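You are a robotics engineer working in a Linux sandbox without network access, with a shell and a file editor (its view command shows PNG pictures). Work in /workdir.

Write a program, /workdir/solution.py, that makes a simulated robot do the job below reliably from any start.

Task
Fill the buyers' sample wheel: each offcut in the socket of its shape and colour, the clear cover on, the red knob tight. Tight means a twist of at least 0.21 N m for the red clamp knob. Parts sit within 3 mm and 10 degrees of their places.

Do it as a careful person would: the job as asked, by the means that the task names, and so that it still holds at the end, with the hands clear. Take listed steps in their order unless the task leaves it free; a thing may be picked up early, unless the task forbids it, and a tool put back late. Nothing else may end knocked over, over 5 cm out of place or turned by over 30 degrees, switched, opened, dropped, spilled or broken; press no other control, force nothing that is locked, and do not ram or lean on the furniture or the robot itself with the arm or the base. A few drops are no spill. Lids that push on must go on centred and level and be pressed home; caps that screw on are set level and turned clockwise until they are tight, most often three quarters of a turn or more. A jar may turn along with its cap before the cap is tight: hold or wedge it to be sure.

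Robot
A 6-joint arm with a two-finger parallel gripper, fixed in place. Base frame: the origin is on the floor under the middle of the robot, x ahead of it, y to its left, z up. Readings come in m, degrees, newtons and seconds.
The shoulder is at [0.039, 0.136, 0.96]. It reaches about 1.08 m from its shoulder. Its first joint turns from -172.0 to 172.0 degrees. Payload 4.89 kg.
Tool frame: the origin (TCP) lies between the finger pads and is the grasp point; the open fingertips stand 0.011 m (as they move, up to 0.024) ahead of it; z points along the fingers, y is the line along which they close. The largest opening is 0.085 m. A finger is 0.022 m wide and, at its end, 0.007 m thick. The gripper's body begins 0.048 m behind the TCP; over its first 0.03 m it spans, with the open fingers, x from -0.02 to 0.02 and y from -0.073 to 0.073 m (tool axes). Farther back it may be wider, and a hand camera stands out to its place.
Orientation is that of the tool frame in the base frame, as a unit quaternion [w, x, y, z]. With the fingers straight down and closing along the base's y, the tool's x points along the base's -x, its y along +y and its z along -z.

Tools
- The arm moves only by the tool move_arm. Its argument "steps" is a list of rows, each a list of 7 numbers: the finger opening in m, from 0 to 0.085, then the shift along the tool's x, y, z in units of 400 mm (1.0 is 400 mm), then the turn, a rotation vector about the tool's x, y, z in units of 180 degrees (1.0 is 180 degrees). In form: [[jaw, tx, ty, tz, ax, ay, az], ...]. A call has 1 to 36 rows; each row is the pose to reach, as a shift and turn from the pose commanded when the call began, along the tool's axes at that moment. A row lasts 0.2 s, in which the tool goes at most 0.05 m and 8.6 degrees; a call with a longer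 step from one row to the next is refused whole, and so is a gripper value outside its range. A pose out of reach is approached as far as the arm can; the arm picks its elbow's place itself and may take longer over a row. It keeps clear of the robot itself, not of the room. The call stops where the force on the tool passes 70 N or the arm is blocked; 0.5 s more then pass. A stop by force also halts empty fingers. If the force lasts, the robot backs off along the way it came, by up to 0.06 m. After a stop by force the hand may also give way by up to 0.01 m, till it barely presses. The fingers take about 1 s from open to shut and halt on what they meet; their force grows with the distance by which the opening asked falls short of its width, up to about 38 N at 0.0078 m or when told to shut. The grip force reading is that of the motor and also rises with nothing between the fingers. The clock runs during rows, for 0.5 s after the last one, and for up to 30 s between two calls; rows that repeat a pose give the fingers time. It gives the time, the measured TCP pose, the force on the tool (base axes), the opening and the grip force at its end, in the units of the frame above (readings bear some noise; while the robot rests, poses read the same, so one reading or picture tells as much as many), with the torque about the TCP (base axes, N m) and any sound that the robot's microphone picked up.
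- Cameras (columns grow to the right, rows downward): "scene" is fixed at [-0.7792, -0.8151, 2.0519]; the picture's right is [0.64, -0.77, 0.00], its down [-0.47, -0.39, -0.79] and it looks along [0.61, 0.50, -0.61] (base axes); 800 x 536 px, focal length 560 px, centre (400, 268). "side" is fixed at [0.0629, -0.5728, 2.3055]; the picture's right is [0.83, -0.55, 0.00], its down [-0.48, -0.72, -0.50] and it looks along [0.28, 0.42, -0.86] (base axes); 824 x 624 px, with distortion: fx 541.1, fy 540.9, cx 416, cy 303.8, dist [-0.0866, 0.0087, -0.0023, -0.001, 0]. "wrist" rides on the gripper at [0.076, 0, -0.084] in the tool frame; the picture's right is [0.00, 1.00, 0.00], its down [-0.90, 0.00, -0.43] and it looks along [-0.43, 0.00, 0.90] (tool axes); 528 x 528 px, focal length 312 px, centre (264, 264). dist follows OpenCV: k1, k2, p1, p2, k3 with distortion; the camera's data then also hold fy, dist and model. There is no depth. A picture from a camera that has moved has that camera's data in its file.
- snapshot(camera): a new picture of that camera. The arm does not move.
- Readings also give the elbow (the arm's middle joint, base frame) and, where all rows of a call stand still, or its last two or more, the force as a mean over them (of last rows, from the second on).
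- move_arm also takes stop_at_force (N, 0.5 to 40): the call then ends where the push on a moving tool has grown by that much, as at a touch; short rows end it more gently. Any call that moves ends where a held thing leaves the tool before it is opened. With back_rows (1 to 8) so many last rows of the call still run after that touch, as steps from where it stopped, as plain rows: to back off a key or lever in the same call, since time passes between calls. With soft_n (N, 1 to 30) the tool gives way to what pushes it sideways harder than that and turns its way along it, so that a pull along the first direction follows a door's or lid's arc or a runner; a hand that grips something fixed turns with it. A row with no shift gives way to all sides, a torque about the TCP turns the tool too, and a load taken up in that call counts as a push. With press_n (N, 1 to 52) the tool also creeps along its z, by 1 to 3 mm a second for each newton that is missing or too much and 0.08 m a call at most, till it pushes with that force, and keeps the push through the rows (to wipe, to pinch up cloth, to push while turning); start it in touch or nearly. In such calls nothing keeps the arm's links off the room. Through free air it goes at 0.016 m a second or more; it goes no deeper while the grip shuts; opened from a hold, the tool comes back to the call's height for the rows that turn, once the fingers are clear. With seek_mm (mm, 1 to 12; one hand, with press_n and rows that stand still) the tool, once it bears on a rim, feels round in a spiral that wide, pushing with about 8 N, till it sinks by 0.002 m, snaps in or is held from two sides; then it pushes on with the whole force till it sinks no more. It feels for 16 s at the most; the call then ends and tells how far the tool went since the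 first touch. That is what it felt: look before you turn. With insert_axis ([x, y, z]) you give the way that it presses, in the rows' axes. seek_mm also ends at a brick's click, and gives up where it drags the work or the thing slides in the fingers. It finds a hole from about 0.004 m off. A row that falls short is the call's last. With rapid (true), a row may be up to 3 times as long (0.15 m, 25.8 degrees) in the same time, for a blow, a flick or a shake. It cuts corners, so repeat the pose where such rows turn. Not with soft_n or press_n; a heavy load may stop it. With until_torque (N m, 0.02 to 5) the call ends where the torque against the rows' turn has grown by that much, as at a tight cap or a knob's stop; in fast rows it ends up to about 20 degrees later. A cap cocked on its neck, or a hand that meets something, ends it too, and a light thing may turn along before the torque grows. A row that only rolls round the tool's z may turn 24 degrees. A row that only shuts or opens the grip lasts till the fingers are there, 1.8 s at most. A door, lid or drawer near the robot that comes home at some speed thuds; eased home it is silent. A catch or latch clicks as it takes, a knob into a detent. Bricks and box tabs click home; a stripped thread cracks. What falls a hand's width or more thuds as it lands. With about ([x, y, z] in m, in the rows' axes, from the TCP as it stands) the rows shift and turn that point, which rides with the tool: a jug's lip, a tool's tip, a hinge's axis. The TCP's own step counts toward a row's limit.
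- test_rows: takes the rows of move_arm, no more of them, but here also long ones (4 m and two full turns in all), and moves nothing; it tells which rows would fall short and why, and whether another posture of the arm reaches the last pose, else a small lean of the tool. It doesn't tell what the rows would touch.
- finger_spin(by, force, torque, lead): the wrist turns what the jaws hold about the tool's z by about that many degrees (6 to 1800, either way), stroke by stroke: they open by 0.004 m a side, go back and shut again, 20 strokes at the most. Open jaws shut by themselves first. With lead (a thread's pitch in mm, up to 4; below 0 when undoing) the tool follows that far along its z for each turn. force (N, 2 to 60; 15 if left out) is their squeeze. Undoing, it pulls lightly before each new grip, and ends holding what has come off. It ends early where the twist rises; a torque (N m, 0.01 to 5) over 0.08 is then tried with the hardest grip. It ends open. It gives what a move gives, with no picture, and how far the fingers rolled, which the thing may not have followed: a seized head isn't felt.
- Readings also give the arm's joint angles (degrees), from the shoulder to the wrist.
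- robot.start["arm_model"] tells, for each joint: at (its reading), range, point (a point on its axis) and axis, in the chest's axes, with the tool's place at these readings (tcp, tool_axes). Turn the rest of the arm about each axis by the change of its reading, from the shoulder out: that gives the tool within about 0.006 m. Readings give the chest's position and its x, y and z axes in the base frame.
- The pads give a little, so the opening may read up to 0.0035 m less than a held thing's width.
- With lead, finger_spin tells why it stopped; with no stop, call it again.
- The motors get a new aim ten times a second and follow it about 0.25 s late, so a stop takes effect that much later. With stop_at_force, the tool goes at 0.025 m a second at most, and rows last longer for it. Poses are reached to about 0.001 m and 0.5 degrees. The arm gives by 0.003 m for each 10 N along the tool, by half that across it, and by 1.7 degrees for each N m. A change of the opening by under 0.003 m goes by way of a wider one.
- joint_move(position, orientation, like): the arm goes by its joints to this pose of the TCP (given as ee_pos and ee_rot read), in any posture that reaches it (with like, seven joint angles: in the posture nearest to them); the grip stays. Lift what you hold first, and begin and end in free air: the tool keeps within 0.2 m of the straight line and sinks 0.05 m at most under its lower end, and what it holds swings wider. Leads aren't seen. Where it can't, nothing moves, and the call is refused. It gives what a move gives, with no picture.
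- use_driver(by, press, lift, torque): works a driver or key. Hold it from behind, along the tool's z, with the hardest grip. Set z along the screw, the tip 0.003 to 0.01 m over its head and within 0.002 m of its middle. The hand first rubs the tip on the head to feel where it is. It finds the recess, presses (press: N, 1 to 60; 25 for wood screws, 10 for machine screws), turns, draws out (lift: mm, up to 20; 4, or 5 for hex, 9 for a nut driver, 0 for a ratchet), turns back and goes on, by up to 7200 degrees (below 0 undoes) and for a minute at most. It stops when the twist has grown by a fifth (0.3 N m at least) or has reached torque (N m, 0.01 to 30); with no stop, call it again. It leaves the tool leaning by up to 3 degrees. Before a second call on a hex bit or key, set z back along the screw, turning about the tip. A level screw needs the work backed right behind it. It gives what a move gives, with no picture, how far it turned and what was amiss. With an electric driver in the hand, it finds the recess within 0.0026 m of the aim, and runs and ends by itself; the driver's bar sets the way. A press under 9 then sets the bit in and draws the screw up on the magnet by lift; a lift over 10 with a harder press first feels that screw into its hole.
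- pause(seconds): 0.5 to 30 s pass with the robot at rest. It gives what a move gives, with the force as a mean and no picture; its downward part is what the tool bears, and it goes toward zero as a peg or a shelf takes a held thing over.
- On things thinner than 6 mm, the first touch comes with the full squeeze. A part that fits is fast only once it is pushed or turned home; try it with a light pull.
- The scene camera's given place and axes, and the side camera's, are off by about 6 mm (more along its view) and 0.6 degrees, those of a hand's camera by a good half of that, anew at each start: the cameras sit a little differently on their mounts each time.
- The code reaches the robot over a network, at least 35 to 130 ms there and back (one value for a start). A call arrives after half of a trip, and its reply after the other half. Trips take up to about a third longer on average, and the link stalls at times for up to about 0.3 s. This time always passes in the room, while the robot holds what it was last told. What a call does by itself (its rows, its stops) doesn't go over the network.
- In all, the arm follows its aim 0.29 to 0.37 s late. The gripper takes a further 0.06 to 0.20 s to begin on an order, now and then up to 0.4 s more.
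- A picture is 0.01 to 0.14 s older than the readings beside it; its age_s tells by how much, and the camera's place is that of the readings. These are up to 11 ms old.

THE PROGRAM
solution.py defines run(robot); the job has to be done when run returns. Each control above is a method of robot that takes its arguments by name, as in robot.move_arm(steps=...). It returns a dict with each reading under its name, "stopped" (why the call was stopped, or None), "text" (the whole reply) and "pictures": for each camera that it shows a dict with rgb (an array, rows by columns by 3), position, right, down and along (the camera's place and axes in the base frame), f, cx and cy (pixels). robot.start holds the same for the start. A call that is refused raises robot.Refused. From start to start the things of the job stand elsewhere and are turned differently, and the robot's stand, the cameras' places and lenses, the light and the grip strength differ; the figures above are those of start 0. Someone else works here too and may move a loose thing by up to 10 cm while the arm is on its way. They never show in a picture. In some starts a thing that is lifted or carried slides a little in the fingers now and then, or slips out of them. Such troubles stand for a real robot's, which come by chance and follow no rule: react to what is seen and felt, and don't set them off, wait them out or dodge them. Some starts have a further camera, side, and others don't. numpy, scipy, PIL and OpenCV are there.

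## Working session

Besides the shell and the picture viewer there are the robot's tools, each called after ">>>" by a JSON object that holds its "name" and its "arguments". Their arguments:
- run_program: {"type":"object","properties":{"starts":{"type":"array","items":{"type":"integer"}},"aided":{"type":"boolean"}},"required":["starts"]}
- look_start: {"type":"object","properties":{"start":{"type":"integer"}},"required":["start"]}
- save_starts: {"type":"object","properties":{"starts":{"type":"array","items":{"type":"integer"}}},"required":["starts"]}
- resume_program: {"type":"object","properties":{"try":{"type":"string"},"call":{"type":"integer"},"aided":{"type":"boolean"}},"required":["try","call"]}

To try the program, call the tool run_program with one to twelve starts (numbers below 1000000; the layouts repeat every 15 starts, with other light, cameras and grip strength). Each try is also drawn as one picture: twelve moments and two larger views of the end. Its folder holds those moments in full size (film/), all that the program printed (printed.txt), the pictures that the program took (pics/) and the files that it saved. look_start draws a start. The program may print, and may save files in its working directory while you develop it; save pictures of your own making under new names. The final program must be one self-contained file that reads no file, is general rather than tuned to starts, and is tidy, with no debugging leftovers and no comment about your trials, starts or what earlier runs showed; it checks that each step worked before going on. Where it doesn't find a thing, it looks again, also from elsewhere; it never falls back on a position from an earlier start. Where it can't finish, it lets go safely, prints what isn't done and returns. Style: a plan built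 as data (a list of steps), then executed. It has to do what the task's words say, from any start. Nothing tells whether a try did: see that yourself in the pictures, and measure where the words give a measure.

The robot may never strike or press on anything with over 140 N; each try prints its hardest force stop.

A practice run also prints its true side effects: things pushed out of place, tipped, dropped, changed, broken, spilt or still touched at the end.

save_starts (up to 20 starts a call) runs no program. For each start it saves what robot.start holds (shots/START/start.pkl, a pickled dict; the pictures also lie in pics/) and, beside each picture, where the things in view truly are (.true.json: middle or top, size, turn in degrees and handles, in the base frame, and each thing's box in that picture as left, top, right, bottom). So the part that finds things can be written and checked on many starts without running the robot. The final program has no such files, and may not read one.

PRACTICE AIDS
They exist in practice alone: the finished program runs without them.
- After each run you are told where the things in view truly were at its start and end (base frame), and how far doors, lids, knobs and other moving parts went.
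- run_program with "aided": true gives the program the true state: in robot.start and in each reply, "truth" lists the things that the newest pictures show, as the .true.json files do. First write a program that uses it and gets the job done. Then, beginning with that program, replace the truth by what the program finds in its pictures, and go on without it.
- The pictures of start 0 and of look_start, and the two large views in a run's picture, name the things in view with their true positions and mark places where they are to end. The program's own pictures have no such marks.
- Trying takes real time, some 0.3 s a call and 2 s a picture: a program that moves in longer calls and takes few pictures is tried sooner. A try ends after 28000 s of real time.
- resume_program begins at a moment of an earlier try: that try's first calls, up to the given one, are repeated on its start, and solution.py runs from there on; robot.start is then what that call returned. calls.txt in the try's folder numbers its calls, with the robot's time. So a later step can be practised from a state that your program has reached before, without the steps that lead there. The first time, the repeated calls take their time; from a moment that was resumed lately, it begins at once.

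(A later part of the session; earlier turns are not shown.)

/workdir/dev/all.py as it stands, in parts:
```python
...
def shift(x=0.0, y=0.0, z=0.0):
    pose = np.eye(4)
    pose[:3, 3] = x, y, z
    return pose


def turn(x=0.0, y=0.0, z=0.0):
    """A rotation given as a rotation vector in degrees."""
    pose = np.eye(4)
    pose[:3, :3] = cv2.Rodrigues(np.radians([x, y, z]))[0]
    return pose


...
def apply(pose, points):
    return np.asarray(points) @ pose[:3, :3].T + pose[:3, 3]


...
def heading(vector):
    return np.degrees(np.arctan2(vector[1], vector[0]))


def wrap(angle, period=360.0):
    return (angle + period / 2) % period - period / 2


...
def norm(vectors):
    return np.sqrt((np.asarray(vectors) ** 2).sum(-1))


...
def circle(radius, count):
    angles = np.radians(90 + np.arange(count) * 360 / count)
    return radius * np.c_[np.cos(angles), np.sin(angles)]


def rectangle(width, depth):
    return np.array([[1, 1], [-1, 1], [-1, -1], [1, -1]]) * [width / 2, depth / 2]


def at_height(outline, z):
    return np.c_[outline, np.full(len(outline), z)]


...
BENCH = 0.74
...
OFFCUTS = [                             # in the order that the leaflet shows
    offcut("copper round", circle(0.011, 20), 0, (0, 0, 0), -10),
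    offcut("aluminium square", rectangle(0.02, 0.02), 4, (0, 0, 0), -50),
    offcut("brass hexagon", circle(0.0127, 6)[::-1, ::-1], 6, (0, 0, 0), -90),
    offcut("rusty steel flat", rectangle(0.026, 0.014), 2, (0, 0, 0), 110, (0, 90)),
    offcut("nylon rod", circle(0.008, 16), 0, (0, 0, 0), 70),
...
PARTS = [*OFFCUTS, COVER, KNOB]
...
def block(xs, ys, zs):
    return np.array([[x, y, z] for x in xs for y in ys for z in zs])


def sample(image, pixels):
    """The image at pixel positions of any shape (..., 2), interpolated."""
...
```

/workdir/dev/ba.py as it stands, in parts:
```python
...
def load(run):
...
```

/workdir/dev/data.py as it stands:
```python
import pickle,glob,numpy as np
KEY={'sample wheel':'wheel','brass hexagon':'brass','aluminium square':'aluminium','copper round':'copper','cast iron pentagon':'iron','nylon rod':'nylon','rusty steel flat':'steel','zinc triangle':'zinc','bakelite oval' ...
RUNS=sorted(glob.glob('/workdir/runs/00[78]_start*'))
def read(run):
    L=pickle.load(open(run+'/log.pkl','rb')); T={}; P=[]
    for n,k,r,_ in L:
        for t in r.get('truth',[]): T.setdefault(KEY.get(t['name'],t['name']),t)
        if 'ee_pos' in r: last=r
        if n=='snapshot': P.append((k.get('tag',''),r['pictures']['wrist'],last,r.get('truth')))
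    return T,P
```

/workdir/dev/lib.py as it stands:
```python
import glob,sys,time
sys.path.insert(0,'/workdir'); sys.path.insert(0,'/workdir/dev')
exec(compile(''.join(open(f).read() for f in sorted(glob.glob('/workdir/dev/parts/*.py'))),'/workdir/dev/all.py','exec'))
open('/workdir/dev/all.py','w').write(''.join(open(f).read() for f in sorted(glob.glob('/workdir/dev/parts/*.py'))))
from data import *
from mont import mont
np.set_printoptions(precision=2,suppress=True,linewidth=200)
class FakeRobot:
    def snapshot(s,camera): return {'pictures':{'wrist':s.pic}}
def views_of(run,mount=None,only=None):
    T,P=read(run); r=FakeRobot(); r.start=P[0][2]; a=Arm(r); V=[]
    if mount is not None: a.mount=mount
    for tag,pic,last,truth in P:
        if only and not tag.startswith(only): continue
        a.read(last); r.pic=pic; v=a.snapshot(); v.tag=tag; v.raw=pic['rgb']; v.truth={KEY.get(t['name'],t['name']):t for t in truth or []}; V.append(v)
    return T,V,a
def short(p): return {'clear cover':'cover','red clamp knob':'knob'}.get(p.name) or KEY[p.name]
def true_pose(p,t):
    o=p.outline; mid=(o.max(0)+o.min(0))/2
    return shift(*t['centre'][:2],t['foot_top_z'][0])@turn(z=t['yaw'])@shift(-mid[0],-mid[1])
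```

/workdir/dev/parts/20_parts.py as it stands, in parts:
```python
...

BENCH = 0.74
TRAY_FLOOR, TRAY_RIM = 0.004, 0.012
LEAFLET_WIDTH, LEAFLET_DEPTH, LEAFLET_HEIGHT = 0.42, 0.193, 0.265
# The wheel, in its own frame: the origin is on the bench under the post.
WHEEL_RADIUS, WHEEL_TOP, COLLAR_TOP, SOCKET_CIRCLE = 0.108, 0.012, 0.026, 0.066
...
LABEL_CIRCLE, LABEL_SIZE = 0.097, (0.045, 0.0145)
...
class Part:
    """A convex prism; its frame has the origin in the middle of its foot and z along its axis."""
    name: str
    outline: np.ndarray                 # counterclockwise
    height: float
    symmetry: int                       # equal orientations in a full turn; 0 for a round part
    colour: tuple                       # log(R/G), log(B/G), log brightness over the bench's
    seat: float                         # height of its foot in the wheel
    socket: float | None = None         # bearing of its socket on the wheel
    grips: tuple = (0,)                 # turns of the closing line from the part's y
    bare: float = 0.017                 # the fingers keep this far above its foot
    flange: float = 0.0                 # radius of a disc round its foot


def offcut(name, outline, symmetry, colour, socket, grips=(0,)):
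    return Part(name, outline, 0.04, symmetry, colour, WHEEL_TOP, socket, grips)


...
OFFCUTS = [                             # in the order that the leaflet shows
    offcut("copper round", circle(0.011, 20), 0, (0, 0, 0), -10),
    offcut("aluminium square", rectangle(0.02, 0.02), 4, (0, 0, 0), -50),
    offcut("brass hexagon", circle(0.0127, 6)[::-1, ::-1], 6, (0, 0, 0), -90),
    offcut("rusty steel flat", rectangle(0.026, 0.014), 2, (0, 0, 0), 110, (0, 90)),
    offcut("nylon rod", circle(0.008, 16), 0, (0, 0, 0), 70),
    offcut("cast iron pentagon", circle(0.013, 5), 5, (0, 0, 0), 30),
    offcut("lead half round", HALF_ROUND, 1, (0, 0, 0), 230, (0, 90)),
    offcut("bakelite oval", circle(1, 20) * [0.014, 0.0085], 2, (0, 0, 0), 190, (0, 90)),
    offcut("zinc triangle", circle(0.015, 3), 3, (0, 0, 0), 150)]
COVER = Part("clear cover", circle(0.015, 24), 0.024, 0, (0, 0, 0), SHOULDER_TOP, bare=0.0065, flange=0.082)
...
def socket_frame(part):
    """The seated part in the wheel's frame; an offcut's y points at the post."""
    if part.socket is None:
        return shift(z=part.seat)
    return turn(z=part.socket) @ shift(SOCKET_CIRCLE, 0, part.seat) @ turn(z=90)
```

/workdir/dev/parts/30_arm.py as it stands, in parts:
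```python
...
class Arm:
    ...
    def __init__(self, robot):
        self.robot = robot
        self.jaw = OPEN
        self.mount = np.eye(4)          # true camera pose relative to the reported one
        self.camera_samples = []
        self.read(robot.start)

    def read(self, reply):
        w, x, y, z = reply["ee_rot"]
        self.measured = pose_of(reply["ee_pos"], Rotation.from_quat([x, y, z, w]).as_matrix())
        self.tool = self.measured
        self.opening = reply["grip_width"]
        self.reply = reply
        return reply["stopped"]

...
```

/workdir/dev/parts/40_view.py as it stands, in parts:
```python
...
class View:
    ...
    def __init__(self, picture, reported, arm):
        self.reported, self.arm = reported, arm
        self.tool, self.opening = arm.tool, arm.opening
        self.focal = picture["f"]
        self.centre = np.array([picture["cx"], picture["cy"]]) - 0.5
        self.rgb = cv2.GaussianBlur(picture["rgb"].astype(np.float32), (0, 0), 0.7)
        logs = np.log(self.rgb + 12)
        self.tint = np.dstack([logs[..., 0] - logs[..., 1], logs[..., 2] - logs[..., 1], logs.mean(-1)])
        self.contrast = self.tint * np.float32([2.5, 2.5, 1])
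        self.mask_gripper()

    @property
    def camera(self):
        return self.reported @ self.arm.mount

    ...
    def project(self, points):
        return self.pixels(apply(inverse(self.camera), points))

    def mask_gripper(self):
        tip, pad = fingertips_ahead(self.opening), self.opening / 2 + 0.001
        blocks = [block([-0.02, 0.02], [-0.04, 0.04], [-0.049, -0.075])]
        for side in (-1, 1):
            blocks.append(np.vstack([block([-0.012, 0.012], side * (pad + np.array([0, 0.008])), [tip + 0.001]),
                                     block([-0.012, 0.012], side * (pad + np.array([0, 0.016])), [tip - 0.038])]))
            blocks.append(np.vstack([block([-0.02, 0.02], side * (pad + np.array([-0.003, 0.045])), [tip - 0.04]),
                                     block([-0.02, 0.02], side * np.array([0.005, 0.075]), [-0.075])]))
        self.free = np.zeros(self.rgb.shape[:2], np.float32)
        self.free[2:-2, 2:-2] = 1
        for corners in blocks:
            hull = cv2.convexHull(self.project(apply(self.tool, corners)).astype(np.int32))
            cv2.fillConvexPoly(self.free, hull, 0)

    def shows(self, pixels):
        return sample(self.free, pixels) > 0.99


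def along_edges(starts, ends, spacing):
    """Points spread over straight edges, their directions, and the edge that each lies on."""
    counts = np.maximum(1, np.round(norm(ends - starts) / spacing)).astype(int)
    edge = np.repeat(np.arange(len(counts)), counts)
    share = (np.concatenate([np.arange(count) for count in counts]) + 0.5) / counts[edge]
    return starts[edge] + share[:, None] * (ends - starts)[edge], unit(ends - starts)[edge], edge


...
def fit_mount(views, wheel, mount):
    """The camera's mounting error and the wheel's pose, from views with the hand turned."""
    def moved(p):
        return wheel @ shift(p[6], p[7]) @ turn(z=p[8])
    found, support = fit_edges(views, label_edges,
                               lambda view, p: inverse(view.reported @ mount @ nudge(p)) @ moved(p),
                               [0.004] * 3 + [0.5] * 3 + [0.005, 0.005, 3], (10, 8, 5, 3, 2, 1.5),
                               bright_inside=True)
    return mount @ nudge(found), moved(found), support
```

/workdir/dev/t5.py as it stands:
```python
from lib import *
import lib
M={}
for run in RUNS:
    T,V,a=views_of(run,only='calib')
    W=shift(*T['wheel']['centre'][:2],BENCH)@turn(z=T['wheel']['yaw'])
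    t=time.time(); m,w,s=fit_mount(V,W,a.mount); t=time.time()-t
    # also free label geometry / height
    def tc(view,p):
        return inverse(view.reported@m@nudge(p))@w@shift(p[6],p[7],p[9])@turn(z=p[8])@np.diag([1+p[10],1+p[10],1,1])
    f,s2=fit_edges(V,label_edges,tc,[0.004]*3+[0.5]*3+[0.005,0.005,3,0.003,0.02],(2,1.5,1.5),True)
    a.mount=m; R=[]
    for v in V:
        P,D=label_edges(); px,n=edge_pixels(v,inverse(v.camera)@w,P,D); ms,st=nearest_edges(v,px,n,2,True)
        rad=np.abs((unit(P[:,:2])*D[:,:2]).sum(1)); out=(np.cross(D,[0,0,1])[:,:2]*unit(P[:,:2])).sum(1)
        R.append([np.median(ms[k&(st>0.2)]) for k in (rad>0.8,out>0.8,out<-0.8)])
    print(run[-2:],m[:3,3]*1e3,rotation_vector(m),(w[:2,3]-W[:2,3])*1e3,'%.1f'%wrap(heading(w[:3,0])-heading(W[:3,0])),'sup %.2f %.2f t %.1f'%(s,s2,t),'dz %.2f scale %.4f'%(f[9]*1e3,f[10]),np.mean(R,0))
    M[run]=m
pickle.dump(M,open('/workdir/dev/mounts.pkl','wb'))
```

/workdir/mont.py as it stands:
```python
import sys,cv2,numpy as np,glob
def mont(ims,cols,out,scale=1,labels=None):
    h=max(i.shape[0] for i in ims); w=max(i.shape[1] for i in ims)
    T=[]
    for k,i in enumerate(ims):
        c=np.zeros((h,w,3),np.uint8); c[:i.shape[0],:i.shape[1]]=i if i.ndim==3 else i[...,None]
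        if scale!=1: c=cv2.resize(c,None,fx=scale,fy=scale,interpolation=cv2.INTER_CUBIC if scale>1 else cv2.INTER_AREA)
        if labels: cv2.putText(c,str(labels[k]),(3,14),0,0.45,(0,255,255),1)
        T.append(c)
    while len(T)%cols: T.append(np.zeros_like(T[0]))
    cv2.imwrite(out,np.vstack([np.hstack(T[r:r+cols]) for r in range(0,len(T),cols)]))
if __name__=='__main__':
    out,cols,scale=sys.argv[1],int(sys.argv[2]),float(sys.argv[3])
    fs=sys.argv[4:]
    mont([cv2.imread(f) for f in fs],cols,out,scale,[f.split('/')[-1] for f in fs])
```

View /workdir/v/a.png

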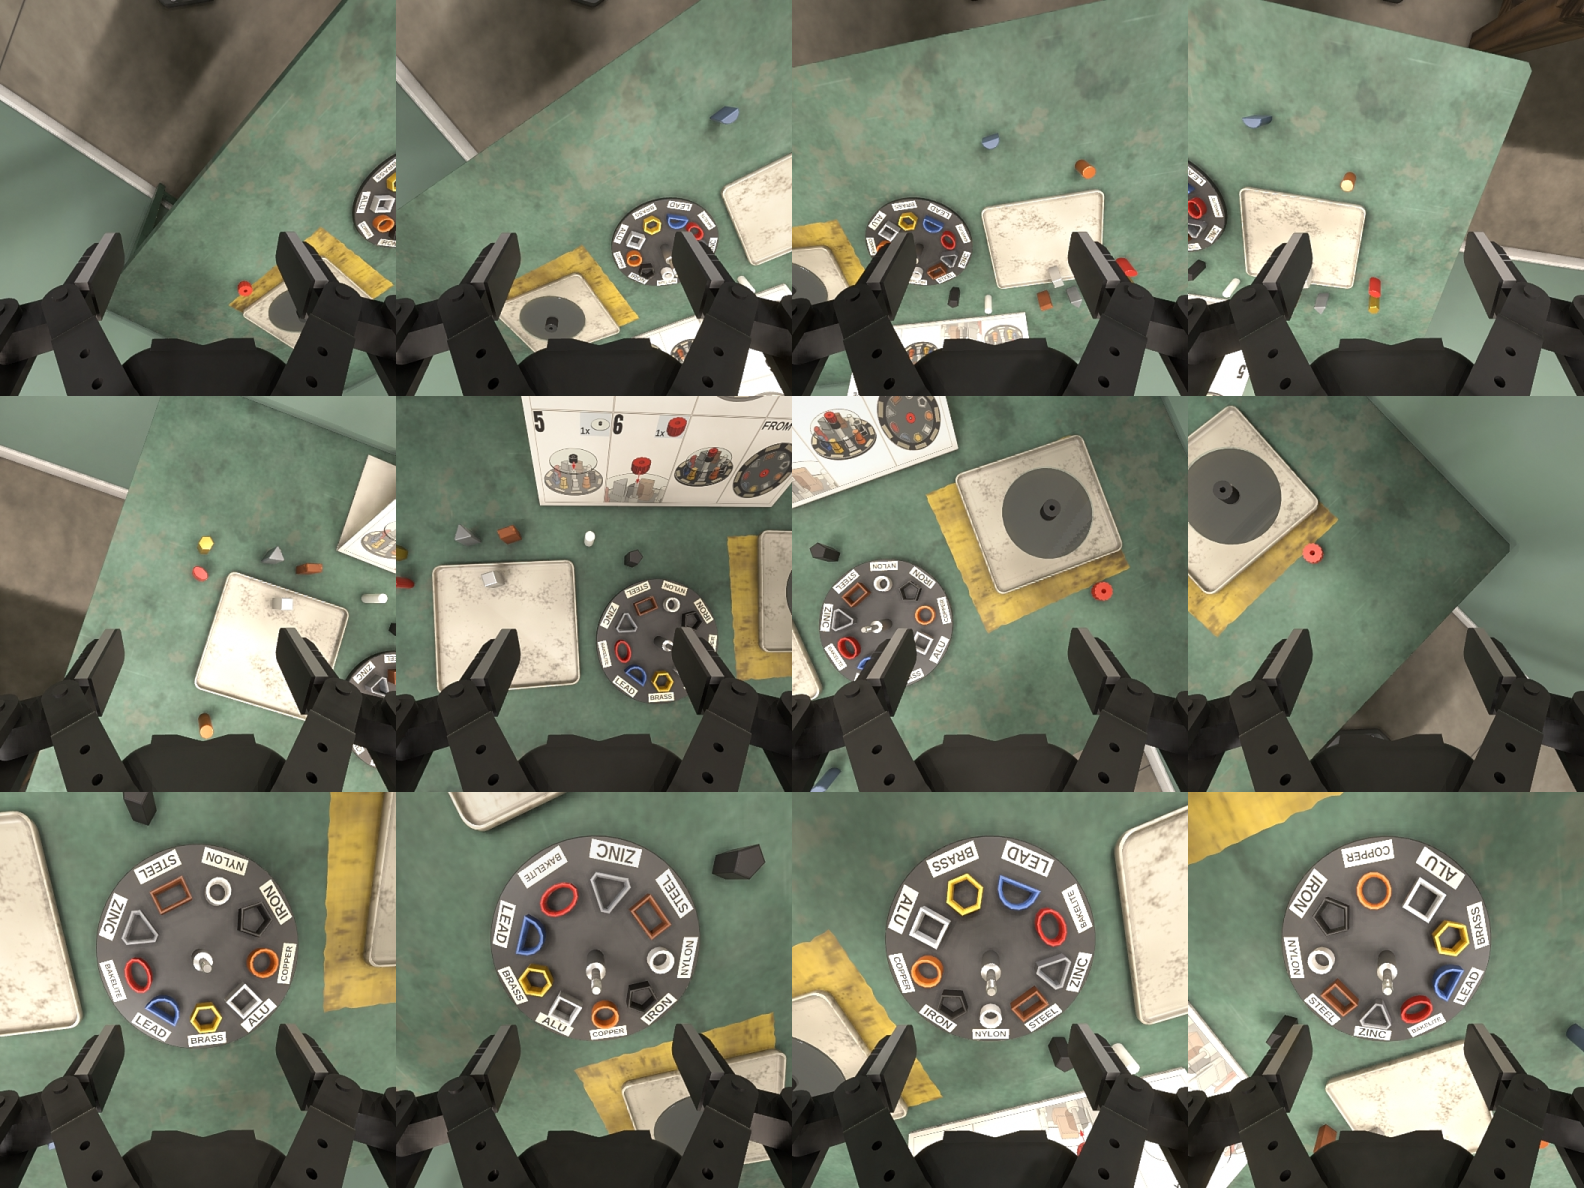

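```bash
cd /workdir; sed -i 's/\[0.004\] \* 3 + \[0.5\] \* 3 + \[0.005, 0.005, 3\]/[0.004, 0.004, 0.008, 0.5, 0.5, 0.5, 0.005, 0.005, 3]/' dev/parts/40_view.py; (cd dev; python t5.py >/dev/null); cat > dev/t6.py <<'E'
from lib import *
M=pickle.load(open('/workdir/dev/mounts.pkl','rb'))
ims=[];L=[]
for run in RUNS:
    T,V,a=views_of(run,M[run],'survey')
    for p in OFFCUTS:
        t=T[short(p)]
        if t['foot_top_z'][0]>0.742 and short(p) in('nylon','aluminium','zinc'):
            for v in V:
                px=v.project(np.array([t['centre']]))
                if v.shows(px)[0]:
                    ims.append(cv2.getRectSubPix(v.raw[...,::-1].copy(),(70,70),tuple(map(float,px[0])))); L.append(run[-2:]+short(p)[:3])
print(len(ims))
mont(ims,11,'/workdir/v/a.png',2,L)
print(list(T.keys())); print(T['cover'],T['knob'])
for k,t in T.items():
    if ' ' in k: print(t)
E
cd dev; python t6.py
```

```text
59
['wheel', 'brass', 'aluminium', 'copper', 'iron', 'nylon', 'steel', 'zinc', 'bakelite', 'lead', 'cover', 'knob', 'offcut tray', 'sample wheel leaflet', 'cover tray', 'motor stand', 'white thrust sleeve', 'black stud sleeve', 'yellow capacitor', 'rotor', 'wound stator', 'red spinner']
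{'name': 'clear cover disc', 'centre': [0.794, -0.549, 0.756], 'size': [0.164, 0.164, 0.024], 'yaw': -90.0, 'tilt': 0, 'foot_top_z': [0.744, 0.768]} {'name': 'red clamp knob', 'centre': [0.74, -0.771, 0.749], 'size': [0.032, 0.032, 0.018], 'yaw': -28.0, 'tilt': 0, 'foot_top_z': [0.74, 0.758]}
{'name': 'offcut tray', 'centre': [0.773, -0.05, 0.746], 'size': [0.23, 0.21, 0.012], 'yaw': -88.0, 'tilt': 0, 'foot_top_z': [0.74, 0.752]}
{'name': 'sample wheel leaflet', 'centre': [1.055, -0.298, 0.873], 'size': [0.42, 0.193, 0.265], 'yaw': -90.0, 'tilt': 0, 'foot_top_z': [0.74, 1.005]}
{'name': 'cover tray', 'centre': [0.78, -0.575, 0.746], 'size': [0.24, 0.22, 0.012], 'yaw': -90.0, 'tilt': 0, 'foot_top_z': [0.74, 0.752]}
{'name': 'motor stand', 'centre': [1.045, -0.57, 0.485], 'size': [0.2, 0.11, 0.11], 'yaw': -90.0, 'tilt': 0, 'foot_top_z': [0.43, 0.54]}
{'name': 'white thrust sleeve', 'centre': [0.963, -0.303, 0.444], 'size': [0.018, 0.018, 0.02], 'yaw': -90.0, 'tilt': 0, 'foot_top_z': [0.434, 0.454]}
{'name': 'black stud sleeve', 'centre': [0.963, -0.119, 0.446], 'size': [0.014, 0.014, 0.024], 'yaw': -90.0, 'tilt': 0, 'foot_top_z': [0.434, 0.458]}
{'name': 'yellow capacitor', 'centre': [0.99, 0.035, 0.463], 'size': [0.026, 0.025, 0.05], 'yaw': -90.0, 'tilt': 0, 'foot_top_z': [0.438, 0.488]}
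{'name': 'wound stator', 'centre': [0.993, 0.15, 0.456], 'size': [0.102, 0.058, 0.036], 'yaw': -90.0, 'tilt': 0, 'foot_top_z': [0.438, 0.474]}
{'name': 'red spinner', 'centre': [1.045, 0.085, 0.448], 'size': [0.02, 0.02, 0.02], 'yaw': -90.0, 'tilt': 0, 'foot_top_z': [0.438, 0.458]}
```

View /workdir/v/a.png

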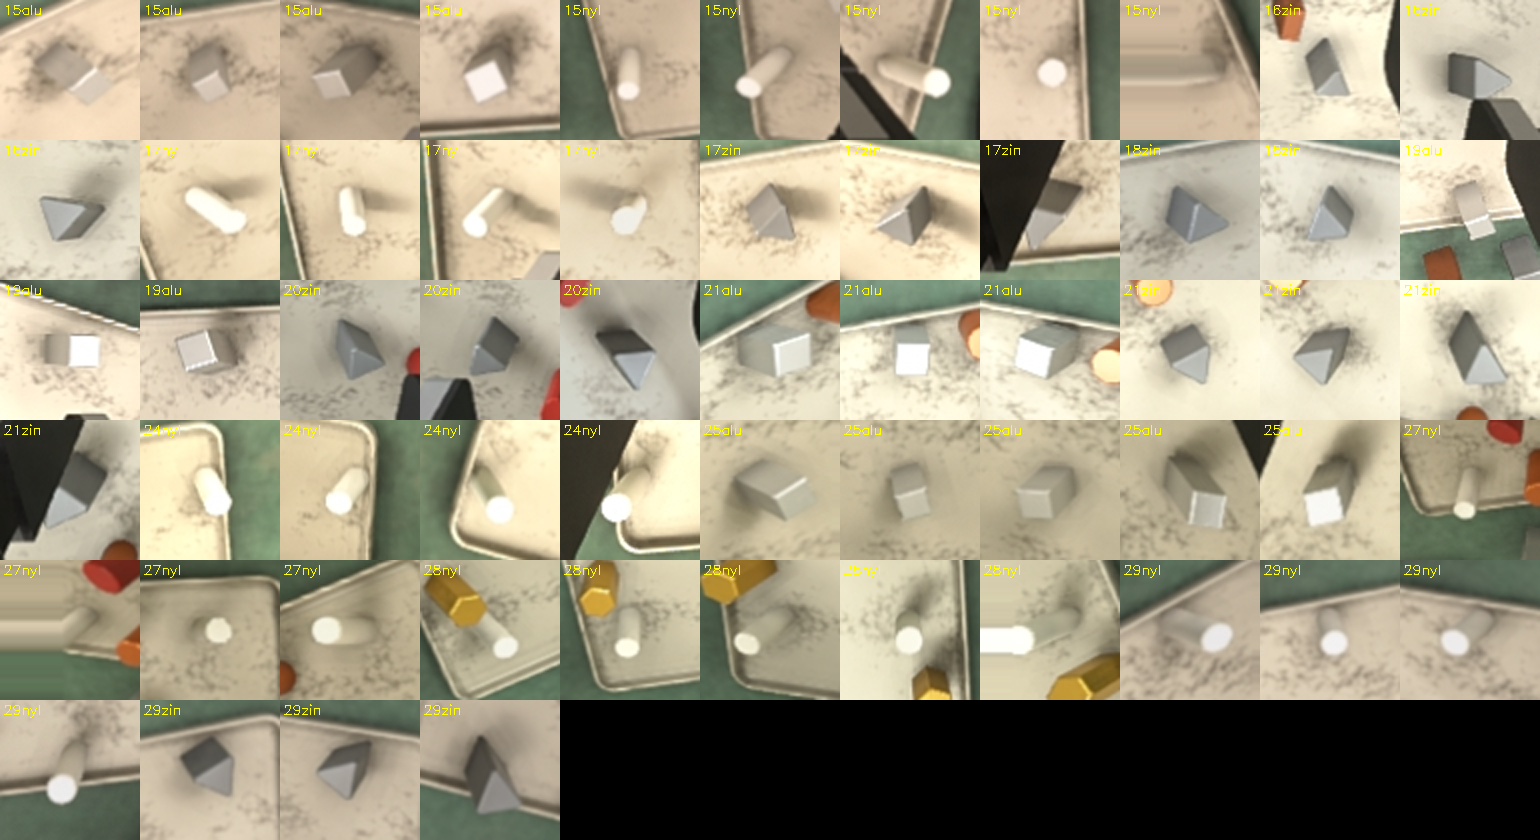

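```bash
cd /workdir
cat > dev/t7.py <<'E'
from lib import *
M=pickle.load(open('/workdir/dev/mounts.pkl','rb'))
S={}
for run in RUNS:
    T,V,a=views_of(run,M[run],'survey')
    g=block(np.arange(0.4,0.95,0.01),np.arange(-0.7,0.2,0.01),[0.74])
    refs=[]
    for v in V:
        px=v.project(g); t=sample(v.tint,px)[v.shows(px)]
        t=t[t[:,0]<np.percentile(t[:,0],40)]; ref=np.median(t,0); refs.append(ref)
    print(run[-2:],np.median(refs,0),'sd',np.std(refs,0),np.array(refs)[:,2])
    for v,ref in zip(V,refs):
        def add(n,P):
            px=v.project(P); k=v.shows(px)
            if k.mean()>0.7: S.setdefault(n,[]).append(np.median(sample(v.tint,px)[k],0)-ref)
        for p in PARTS:
            P=true_pose(p,T[short(p)])
            add(short(p)+' top',apply(P,at_height(p.outline*0.6,p.height)))
            add(short(p)+' axis',apply(P,block([-.002,0,.002],[-.002,0,.002],np.linspace(0.25,0.6,4)*p.height)))
        W=shift(*T['wheel']['centre'][:2],BENCH)@turn(z=T['wheel']['yaw'])
        add('wheel',apply(W,at_height(circle(0.035,20),0.012)))
        add('label',apply(W,at_height(circle(0.102,90),0.012)))
        for p in OFFCUTS: add('collar '+short(p),apply(W@socket_frame(p),at_height(p.outline*1.25,0.014)))
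        t=T['offcut tray']; add('tray',apply(shift(*t['centre'][:2],0.744),at_height(circle(0.07,30),0)))
        t=T['sample wheel leaflet']; add('leaflet',apply(shift(*t['centre'][:2],0.744)@turn(z=t['yaw']+90),block([-0.094],np.linspace(-.2,.2,30),[0.003])))
        t=T['cover']; add('disc',apply(shift(*t['centre'][:2],0.748),at_height(circle(0.06,30),0)))
        t=T['cover tray']; add('cloth',apply(shift(*t['centre'][:2],0.74)@turn(z=t['yaw']+90),block([-0.125],np.linspace(-.1,.1,30),[0.0])))
for n,s in S.items(): print(n.ljust(18),len(s),*np.percentile(s,[50,3,97],axis=0))
E
cd dev; python t7.py
```

```text
15 [-0.12 -0.18  4.79] sd [0.01 0.   0.04] [4.8  4.79 4.79 4.78 4.84 4.73 4.7  4.83]
16 [-0.19 -0.15  4.79] sd [0.01 0.   0.08] [4.73 4.75 4.98 4.89 4.88 4.81 4.72 4.78]
17 [-0.14 -0.22  4.71] sd [0.01 0.01 0.29] [4.45 4.72 4.92 5.01 5.01 4.7  4.32 4.25]
18 [-0.2  -0.14  4.7 ] sd [0.01 0.01 0.14] [4.66 4.75 4.76 4.91 4.79 4.6  4.44 4.52]
19 [-0.15 -0.17  4.91] sd [0.01 0.01 0.11] [4.88 4.93 4.96 5.04 5.07 4.68 4.88 4.87]
20 [-0.2  -0.14  4.6 ] sd [0.   0.01 0.14] [4.6  4.6  4.76 4.83 4.68 4.6  4.46 4.36]
21 [-0.2  -0.17  4.89] sd [0.01 0.   0.07] [4.92 4.88 4.93 4.9  4.98 4.74 4.84 4.78]
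22 [-0.14 -0.23  4.78] sd [0.01 0.   0.11] [4.81 4.75 4.94 4.93 4.84 4.6  4.7  4.68]
23 [-0.2  -0.13  4.89] sd [0.   0.   0.07] [4.96 4.88 4.86 4.9  4.91 4.78 4.86 5.02]
24 [-0.15 -0.24  4.85] sd [0.   0.   0.06] [4.84 4.89 4.92 4.85 4.9  4.85 4.82 4.73]
25 [-0.17 -0.22  4.6 ] sd [0.01 0.01 0.05] [4.57 4.66 4.61 4.65 4.69 4.59 4.53 4.55]
26 [-0.19 -0.21  4.81] sd [0.02 0.01 0.07] [4.82 4.81 4.84 4.88 4.82 4.71 4.72 4.69]
27 [-0.16 -0.24  4.67] sd [0.01 0.   0.03] [4.7  4.72 4.66 4.64 4.7  4.62 4.68 4.66]
28 [-0.2  -0.21  4.7 ] sd [0.   0.   0.03] [4.7  4.67 4.74 4.72 4.72 4.68 4.71 4.63]
29 [-0.16 -0.17  4.67] sd [0.   0.   0.05] [4.69 4.69 4.7  4.67 4.67 4.64 4.57 4.59]
cover top          49 [ 0.19  0.11 -0.43] [ 0.17  0.09 -0.62] [ 0.21  0.13 -0.11]
cover axis         53 [ 0.2   0.11 -0.53] [ 0.18  0.   -1.17] [ 0.24  0.13 -0.09]
collar aluminium   49 [0.19 0.14 0.6 ] [0.16 0.11 0.26] [0.2  0.17 0.83]
cloth              40 [ 0.32 -0.32  0.03] [-0.   -0.46 -0.14] [0.36 0.   0.18]
copper top         47 [ 0.69 -0.42  0.09] [ 0.23 -0.47 -0.19] [ 0.75 -0.05  0.6 ]
copper axis        50 [ 0.69 -0.43 -0.16] [ 0.33 -0.48 -0.7 ] [ 0.77 -0.12  0.53]
aluminium top      47 [0.18 0.12 0.58] [0.15 0.08 0.35] [0.2  0.17 0.86]
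aluminium axis     51 [0.17 0.08 0.29] [ 0.1   0.05 -0.12] [0.22 0.16 0.78]
zinc top           43 [0.18 0.13 0.36] [0.15 0.11 0.18] [0.19 0.15 0.53]
zinc axis          50 [ 0.17  0.11 -0.09] [ 0.12  0.06 -0.44] [0.21 0.15 0.45]
knob top           45 [ 1.09 -0.06  0.01] [ 0.83 -0.13 -0.26] [1.19 0.04 0.27]
knob axis          47 [ 1.11 -0.05 -0.05] [ 0.81 -0.15 -0.94] [1.3  0.05 0.27]
wheel              42 [ 0.21  0.11 -0.3 ] [ 0.2   0.09 -0.47] [ 0.23  0.13 -0.01]
label              45 [0.19 0.11 0.54] [0.16 0.06 0.3 ] [0.21 0.16 0.73]
collar copper      46 [ 0.63 -0.32  0.09] [ 0.5  -0.52 -0.15] [ 0.73 -0.23  0.33]
collar brass       50 [ 0.31 -0.48  0.27] [ 0.23 -0.64 -0.  ] [ 0.36 -0.33  0.46]
collar steel       49 [ 0.51 -0.07 -0.15] [ 0.42 -0.17 -0.55] [0.6  0.01 0.07]
collar nylon       48 [0.19 0.13 0.68] [0.15 0.09 0.36] [0.21 0.2  0.84]
collar iron        45 [ 0.22  0.09 -0.45] [ 0.2   0.06 -0.76] [ 0.24  0.12 -0.13]
collar lead        45 [-0.01  0.48 -0.02] [-0.05  0.36 -0.23] [0.08 0.54 0.21]
collar bakelite    49 [ 1.02  0.05 -0.18] [ 0.85  0.01 -0.45] [1.21 0.09 0.06]
disc               44 [ 0.18  0.08 -0.18] [ 0.17  0.06 -0.35] [0.2  0.1  0.28]
brass top          52 [ 0.39 -0.63  0.19] [ 0.17 -0.76 -0.14] [ 0.44 -0.14  0.74]
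brass axis         57 [ 0.36 -0.7  -0.25] [ 0.19 -0.79 -0.7 ] [ 0.46 -0.26  0.58]
steel top          41 [ 0.61 -0.2  -0.06] [ 0.56 -0.28 -0.25] [ 0.65 -0.16  0.06]
steel axis         44 [ 0.63 -0.23 -0.4 ] [ 0.55 -0.31 -0.74] [ 0.67 -0.16  0.02]
nylon top          51 [0.17 0.15 0.74] [0.14 0.11 0.59] [0.2  0.23 0.91]
nylon axis         54 [0.2  0.07 0.57] [ 0.14 -0.    0.19] [0.22 0.19 0.87]
iron top           47 [ 0.21  0.11 -0.37] [ 0.18  0.07 -0.65] [ 0.23  0.14 -0.02]
iron axis          52 [ 0.2   0.09 -0.83] [ 0.16  0.04 -1.13] [ 0.24  0.13 -0.16]
lead axis          50 [ 0.06  0.27 -0.35] [-0.01  0.19 -0.65] [0.12 0.31 0.23]
bakelite top       45 [ 1.11  0.   -0.09] [ 0.67 -0.04 -0.25] [1.22 0.1  0.32]
bakelite axis      47 [ 1.09 -0.02 -0.44] [ 0.78 -0.06 -0.74] [1.25 0.06 0.07]
collar zinc        47 [0.19 0.14 0.07] [ 0.17  0.12 -0.13] [0.21 0.16 0.29]
tray               48 [0.23 0.05 0.53] [0.17 0.03 0.38] [0.24 0.07 0.72]
lead top           45 [0.08 0.29 0.18] [ 0.07  0.25 -0.06] [0.11 0.31 0.33]
leaflet            32 [0.21 0.08 0.6 ] [0.15 0.06 0.38] [0.22 0.13 0.86]
```

```bash
cd /workdir; python - <<'E'
import re
p='dev/parts/40_view.py'; s=open(p).read()
s=s.replace('''        self.contrast = self.tint * np.float32([2.5, 2.5, 1])
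        self.mask_gripper()
''','''        self.balance_on_bench()
        self.contrast = self.tint * np.float32([2.5, 2.5, 1])
        self.mask_gripper()
''')
s=s.replace('''    def mask_gripper(self):''','''    def balance_on_bench(self):
        """Take the colour cast and the strength of the light out of the tints."""
        tints = self.tint[::4, ::4].reshape(-1, 3)
        self.arm.bench_tints.append(np.median(tints[tints[:, 0] <= np.percentile(tints[:, 0], 20)], 0))
        bench = np.median(self.arm.bench_tints, 0)
        green = norm(tints[:, :2] - bench[:2]) < 0.05
        if green.mean() > 0.05:
            bench[2] = np.median(tints[green, 2])
        self.tint -= bench - BENCH_TINT

    def mask_gripper(self):''')
open(p,'w').write(s)
p='dev/parts/30_arm.py'; s=open(p).read()
s=s.replace("        self.camera_samples = []\n","        self.camera_samples, self.bench_tints = [], []\n")
open(p,'w').write(s)
p='dev/parts/20_parts.py'; s=open(p).read()
s=s.replace("BENCH = 0.74\n","BENCH = 0.74\nBENCH_TINT = (-0.19, -0.12, 0)          # a tint is log(R/G), log(B/G), log brightness over the bench's\n")
s=s.replace("TRAY_FLOOR, TRAY_RIM = 0.004, 0.012","TRAY_SIZE, TRAY_FLOOR, TRAY_RIM = (0.215, 0.235), 0.004, 0.012")
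s=s.replace("    colour: tuple                       # log(R/G), log(B/G), log brightness over the bench's\n","    tint: tuple\n")
s=s.replace("symmetry, colour","symmetry, tint")
for n,c in {'copper round':(0.5,-0.54,0.05),'aluminium square':(0,0,0.55),'brass hexagon':(0.2,-0.77,0.15),'rusty steel flat':(0.42,-0.33,-0.1),'nylon rod':(0,0,0.72),'cast iron pentagon':(0.02,0,-0.4),'lead half round':(-0.11,0.17,0.15),'bakelite oval':(0.92,-0.12,-0.1),'zinc triangle':(0,0,0.3),'clear cover':(0,0,-0.43),'red clamp knob':(0.9,-0.18,0)}.items():
    s=re.sub(r'("%s".*?)\(0, 0, 0\)'%n,lambda m:m.group(1)+str(c),s)
open(p,'w').write(s)
E
cat > dev/parts/50_find.py <<'E'
# ---------------------------------------------------------------------------- searching the bench

WORK_AREA = np.array([[0.22, -1.0], [1.22, 0.4]])


class Patch:
    """A grid on the bench onto which views are laid and in which templates are sought."""

    def __init__(self, corners, cell):
        self.cell = cell
        self.xy = np.stack(np.meshgrid(*(np.arange(*span, cell) for span in corners.T), indexing="ij"), -1)

    def laid(self, view, image, height):
        """The image on this grid at a height, and where the view shows the grid."""
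        pixels = view.project(np.dstack([self.xy, np.broadcast_to(height, self.xy.shape[:2])]))
        return sample(image, pixels), view.shows(pixels).astype(np.float32)

    def tints(self, views, height):
        """A mosaic in which each cell comes mostly from the steepest view of it."""
        total, weights = 0, 1e-6
        for view in views:
            tint, shown = self.laid(view, view.tint, height)
            weight = shown / (1 + (norm(self.xy - view.camera[:2, 3]) / 0.15) ** 2) ** 2
            total, weights = total + tint * weight[..., None], weights + weight
        return np.float32(total / weights[..., None])

    def edge_directions(self, views, height):
        """The mean over the views of each cell's edge direction, as a vector at twice its angle."""
        total, count = 0, 0.5
        for view in views:
            contrast, shown = self.laid(view, view.contrast, height)
            dx, dy = (cv2.Sobel(contrast, -1, *order, scale=0.125) for order in ((0, 1), (1, 0)))
            xx, yy, xy = (np.einsum("ijk,ijk->ij", a, b) for a, b in ((dx, dx), (dy, dy), (dx, dy)))
            shown = cv2.erode(shown, np.ones((3, 3)))
            total = total + np.dstack([xx - yy, 2 * xy]) * (shown / (xx + yy + 0.0005))[..., None]
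            count = count + shown
        return total / count[..., None]

    def search(self, layers, template, yaws, count, spacing):
        """The best places of a template as (score, x, y, yaw); template(yaw) gives points and weights."""
        layers = cv2.split(layers)
        best, best_yaw = np.full(layers[0].shape, -np.inf, np.float32), np.zeros(layers[0].shape)
        for yaw in yaws:
            points, weights = template(yaw)
            cells = np.round(points[:, :2] / self.cell).astype(int)
            half = np.abs(cells).max()
            kernels = np.zeros((2 * half + 1, 2 * half + 1, len(layers)), np.float32)
            np.add.at(kernels, tuple(cells.T + half), weights.reshape(len(points), -1))
            score = sum(cv2.filter2D(layer, -1, kernels[..., k], borderType=cv2.BORDER_CONSTANT)
                        for k, layer in enumerate(layers))
            best_yaw[score > best] = yaw
            best = np.maximum(best, score)
        found = []
        for _ in range(count):
            at = np.unravel_index(best.argmax(), best.shape)
            found.append((best[at], *self.xy[at], best_yaw[at]))
            cv2.circle(best, (int(at[1]), int(at[0])), round(spacing / self.cell), -np.inf, -1)
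        return found


def round_outline(outline, z, spacing):
    """Points along a closed outline, and its direction at each."""
    corners = at_height(outline, z)
    return along_edges(corners, np.roll(corners, -1, 0), spacing)[:2]


def turning(points, weights):
    return lambda yaw: (apply(turn(z=yaw), points), weights)


def opposed(inside, outside):
    """A template that scores 1 where a layer is 1 at all points inside and 0 at all points outside."""
    weights = np.r_[np.full(len(inside), 1 / len(inside)), np.full(len(outside), -1 / len(outside))]
    return turning(np.vstack([inside, outside]), weights)


def paleness(tints):
    return np.clip((tints[..., 2] - 0.1) / 0.2, 0, 1) * np.clip((0.2 - norm(tints[..., :2])) / 0.08, 0, 1)


def wheel_template():
    dark = (0.02, 0, -0.3)
    marks = [(at_height(circle(0.035, 45), 0), dark)]
    for part in OFFCUTS:
        label = turn(z=part.socket) @ shift(LABEL_CIRCLE)
        marks += [(apply(label, block([-0.003, 0.003], np.linspace(-0.016, 0.016, 4), [0])), (0, 0, 0.4)),
                  (apply(turn(z=20) @ label, block([-0.006, 0, 0.006], [-0.002, 0.002], [0])), dark),
                  (apply(socket_frame(part), round_outline(part.outline * 1.2, 0, 0.005)[0]), part.tint)]
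    weights = np.vstack([np.tile(tint, (len(points), 1)) for points, tint in marks])
    weights = (weights - weights.mean(0)) * [2, 2, 1]
    return turning(np.vstack([points for points, _ in marks]), weights / len(weights))


def find_furnishings(views):
    """Candidates for the wheel, best first, and the poses of the trays and of the leaflet."""
    def on_bench(found, least):
        return [shift(x, y, BENCH) @ turn(z=yaw) for score, x, y, yaw in found if score > least]

    patch = Patch(WORK_AREA, 0.004)
    tints = patch.tints(views, BENCH + WHEEL_TOP)
    wheels = patch.search(np.clip(tints, -0.6, 0.6), wheel_template(), range(0, 360, 5), 3, 0.1)
    tray = opposed(*(round_outline(rectangle(*np.add(TRAY_SIZE, more)), 0, 0.005)[0] for more in (-0.022, 0.022)))
    trays = patch.search(paleness(tints), tray, range(-90, 90, 3), 2, 0.2)
    front, half = -LEAFLET_DEPTH / 2, LEAFLET_WIDTH / 2
    depths, ends = front + np.linspace(0.004, 0.012, 5), np.array([[-1], [1]]) * np.linspace(0.004, 0.02, 5)
    sides = np.array([[-half], [half]])
    leaflet = opposed(
        np.vstack([block([front + 0.003, front + 0.007], np.linspace(-half, half, 60), [0]),
                   block(depths, (sides - ends).ravel(), [0])]),
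        np.vstack([block([front - 0.003, front - 0.007], np.linspace(-half, half, 60), [0]),
                   block(depths, (sides + ends).ravel(), [0])]))
    leaflets = patch.search(paleness(patch.tints(views, BENCH)), leaflet, np.arange(-30, 30, 1.5), 1, 0.2)
    print([round(float(f[0]),2) for f in wheels+trays+leaflets])
    return on_bench(wheels, 0.0), on_bench(trays, 0.3), on_bench(leaflets, 0.3)


E
cat > dev/t8.py <<'E'
from lib import *
M=pickle.load(open('/workdir/dev/mounts.pkl','rb'))
ims=[]
for run in RUNS:
    T,V,a=views_of(run,None,'survey')
    t=time.time(); W,Tr,L=find_furnishings(V); t=time.time()-t
    def err(P,t,off=0,per=360): return np.r_[(P[:2,3]-t['centre'][:2])*1e3,wrap(heading(P[:3,0])-t['yaw']-off,per)].round(0)
    print(run[-2:],'%.1fs'%t,err(W[0],T['wheel']),[min((err(P,T[n],90,180) for P in Tr),key=norm) for n in('offcut tray','cover tray')],err(L[0],T['sample wheel leaflet'],90))
    p=Patch(WORK_AREA,0.004); ims.append(np.uint8(paleness(p.tints(V,0.74))*255)[::-1,::-1])
mont(ims,5,'/workdir/v/a.png',1)
E
cd dev; python t8.py
```

```text
[0.22, 0.1, 0.1, 1.0, 0.95, 0.99]
15 2.5s [ 1. -4.  2.] [array([10.,  2.,  0.]), array([ -2., -10.,  -1.])] [ 3. -7.  0.]
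[0.24, 0.1, 0.08, 1.0, 1.0, 0.99]
16 2.8s [ 0. -5. -1.] [array([ 0., -6.,  0.]), array([0., 1., 0.])] [3. 1. 0.]
[0.28, 0.09, 0.09, 1.0, 0.99, 0.88]
17 3.0s [3. 4. 0.] [array([4., 4., 0.]), array([ 0.,  4., -2.])] [6. 5. 1.]
[0.26, 0.09, 0.09, 0.99, 0.92, 0.97]
18 2.9s [ 6. -2. -1.] [array([ 6., -6.,  0.]), array([ 7.,  1., -1.])] [ 5. -1.  0.]
[0.23, 0.08, 0.08, 0.99, 0.99, 0.87]
19 3.2s [ 1. -3.  1.] [array([-2.,  0.,  0.]), array([-4., -1.,  1.])] [0. 4. 0.]
[0.26, 0.1, 0.09, 0.99, 0.93, 0.99]
20 2.7s [ 0. -1.  0.] [array([4., 0., 0.]), array([-1.,  5.,  1.])] [ 0. -1.  0.]
[0.19, 0.08, 0.08, 1.0, 0.98, 0.97]
21 2.4s [-5.  2. -1.] [array([-2.,  0.,  0.]), array([-7.,  4.,  2.])] [-6.  2.  0.]
[0.26, 0.11, 0.1, 1.0, 0.97, 0.95]
22 4.7s [ 2. -3.  0.] [array([-4.,  2.,  0.]), array([ 4., -4.,  1.])] [ 6. -2.  0.]
[0.2, 0.1, 0.1, 1.0, 0.93, 0.97]
23 4.0s [ 3.  1. -1.] [array([ 2.,  4., -3.]), array([ 3.,  1., -1.])] [ 6. -5.  1.]
[0.23, 0.11, 0.1, 1.0, 0.99, 0.88]
24 3.3s [ 4. -1. -2.] [array([ 0.,  0., -3.]), array([5., 1., 2.])] [ 5. -1.  0.]
[0.21, 0.11, 0.1, 0.99, 0.98, 1.0]
25 3.6s [-6. -2.  2.] [array([-2.,  0.,  0.]), array([0., 2., 0.])] [-4.  1.  0.]
[0.22, 0.12, 0.09, 1.0, 0.9, 0.95]
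26 3.4s [-3.  4. -1.] [array([1., 1., 2.]), array([-6.,  5.,  0.])] [-1.  0.  0.]
[0.24, 0.1, 0.09, 0.99, 0.94, 0.97]
27 4.5s [-3. -4.  0.] [array([0., 2., 0.]), array([-12.,   1.,   0.])] [-2. -5.  1.]
[0.22, 0.1, 0.09, 1.0, 0.97, 0.93]
28 4.1s [ 4. -7. -2.] [array([-2., -2.,  0.]), array([-1.,  9., -1.])] [0. 4. 2.]
[0.19, 0.1, 0.08, 1.0, 0.99, 0.99]
29 2.5s [4. 1. 1.] [array([-5., -2.,  1.]), array([ 0., -1., -3.])] [1. 2. 0.]
```

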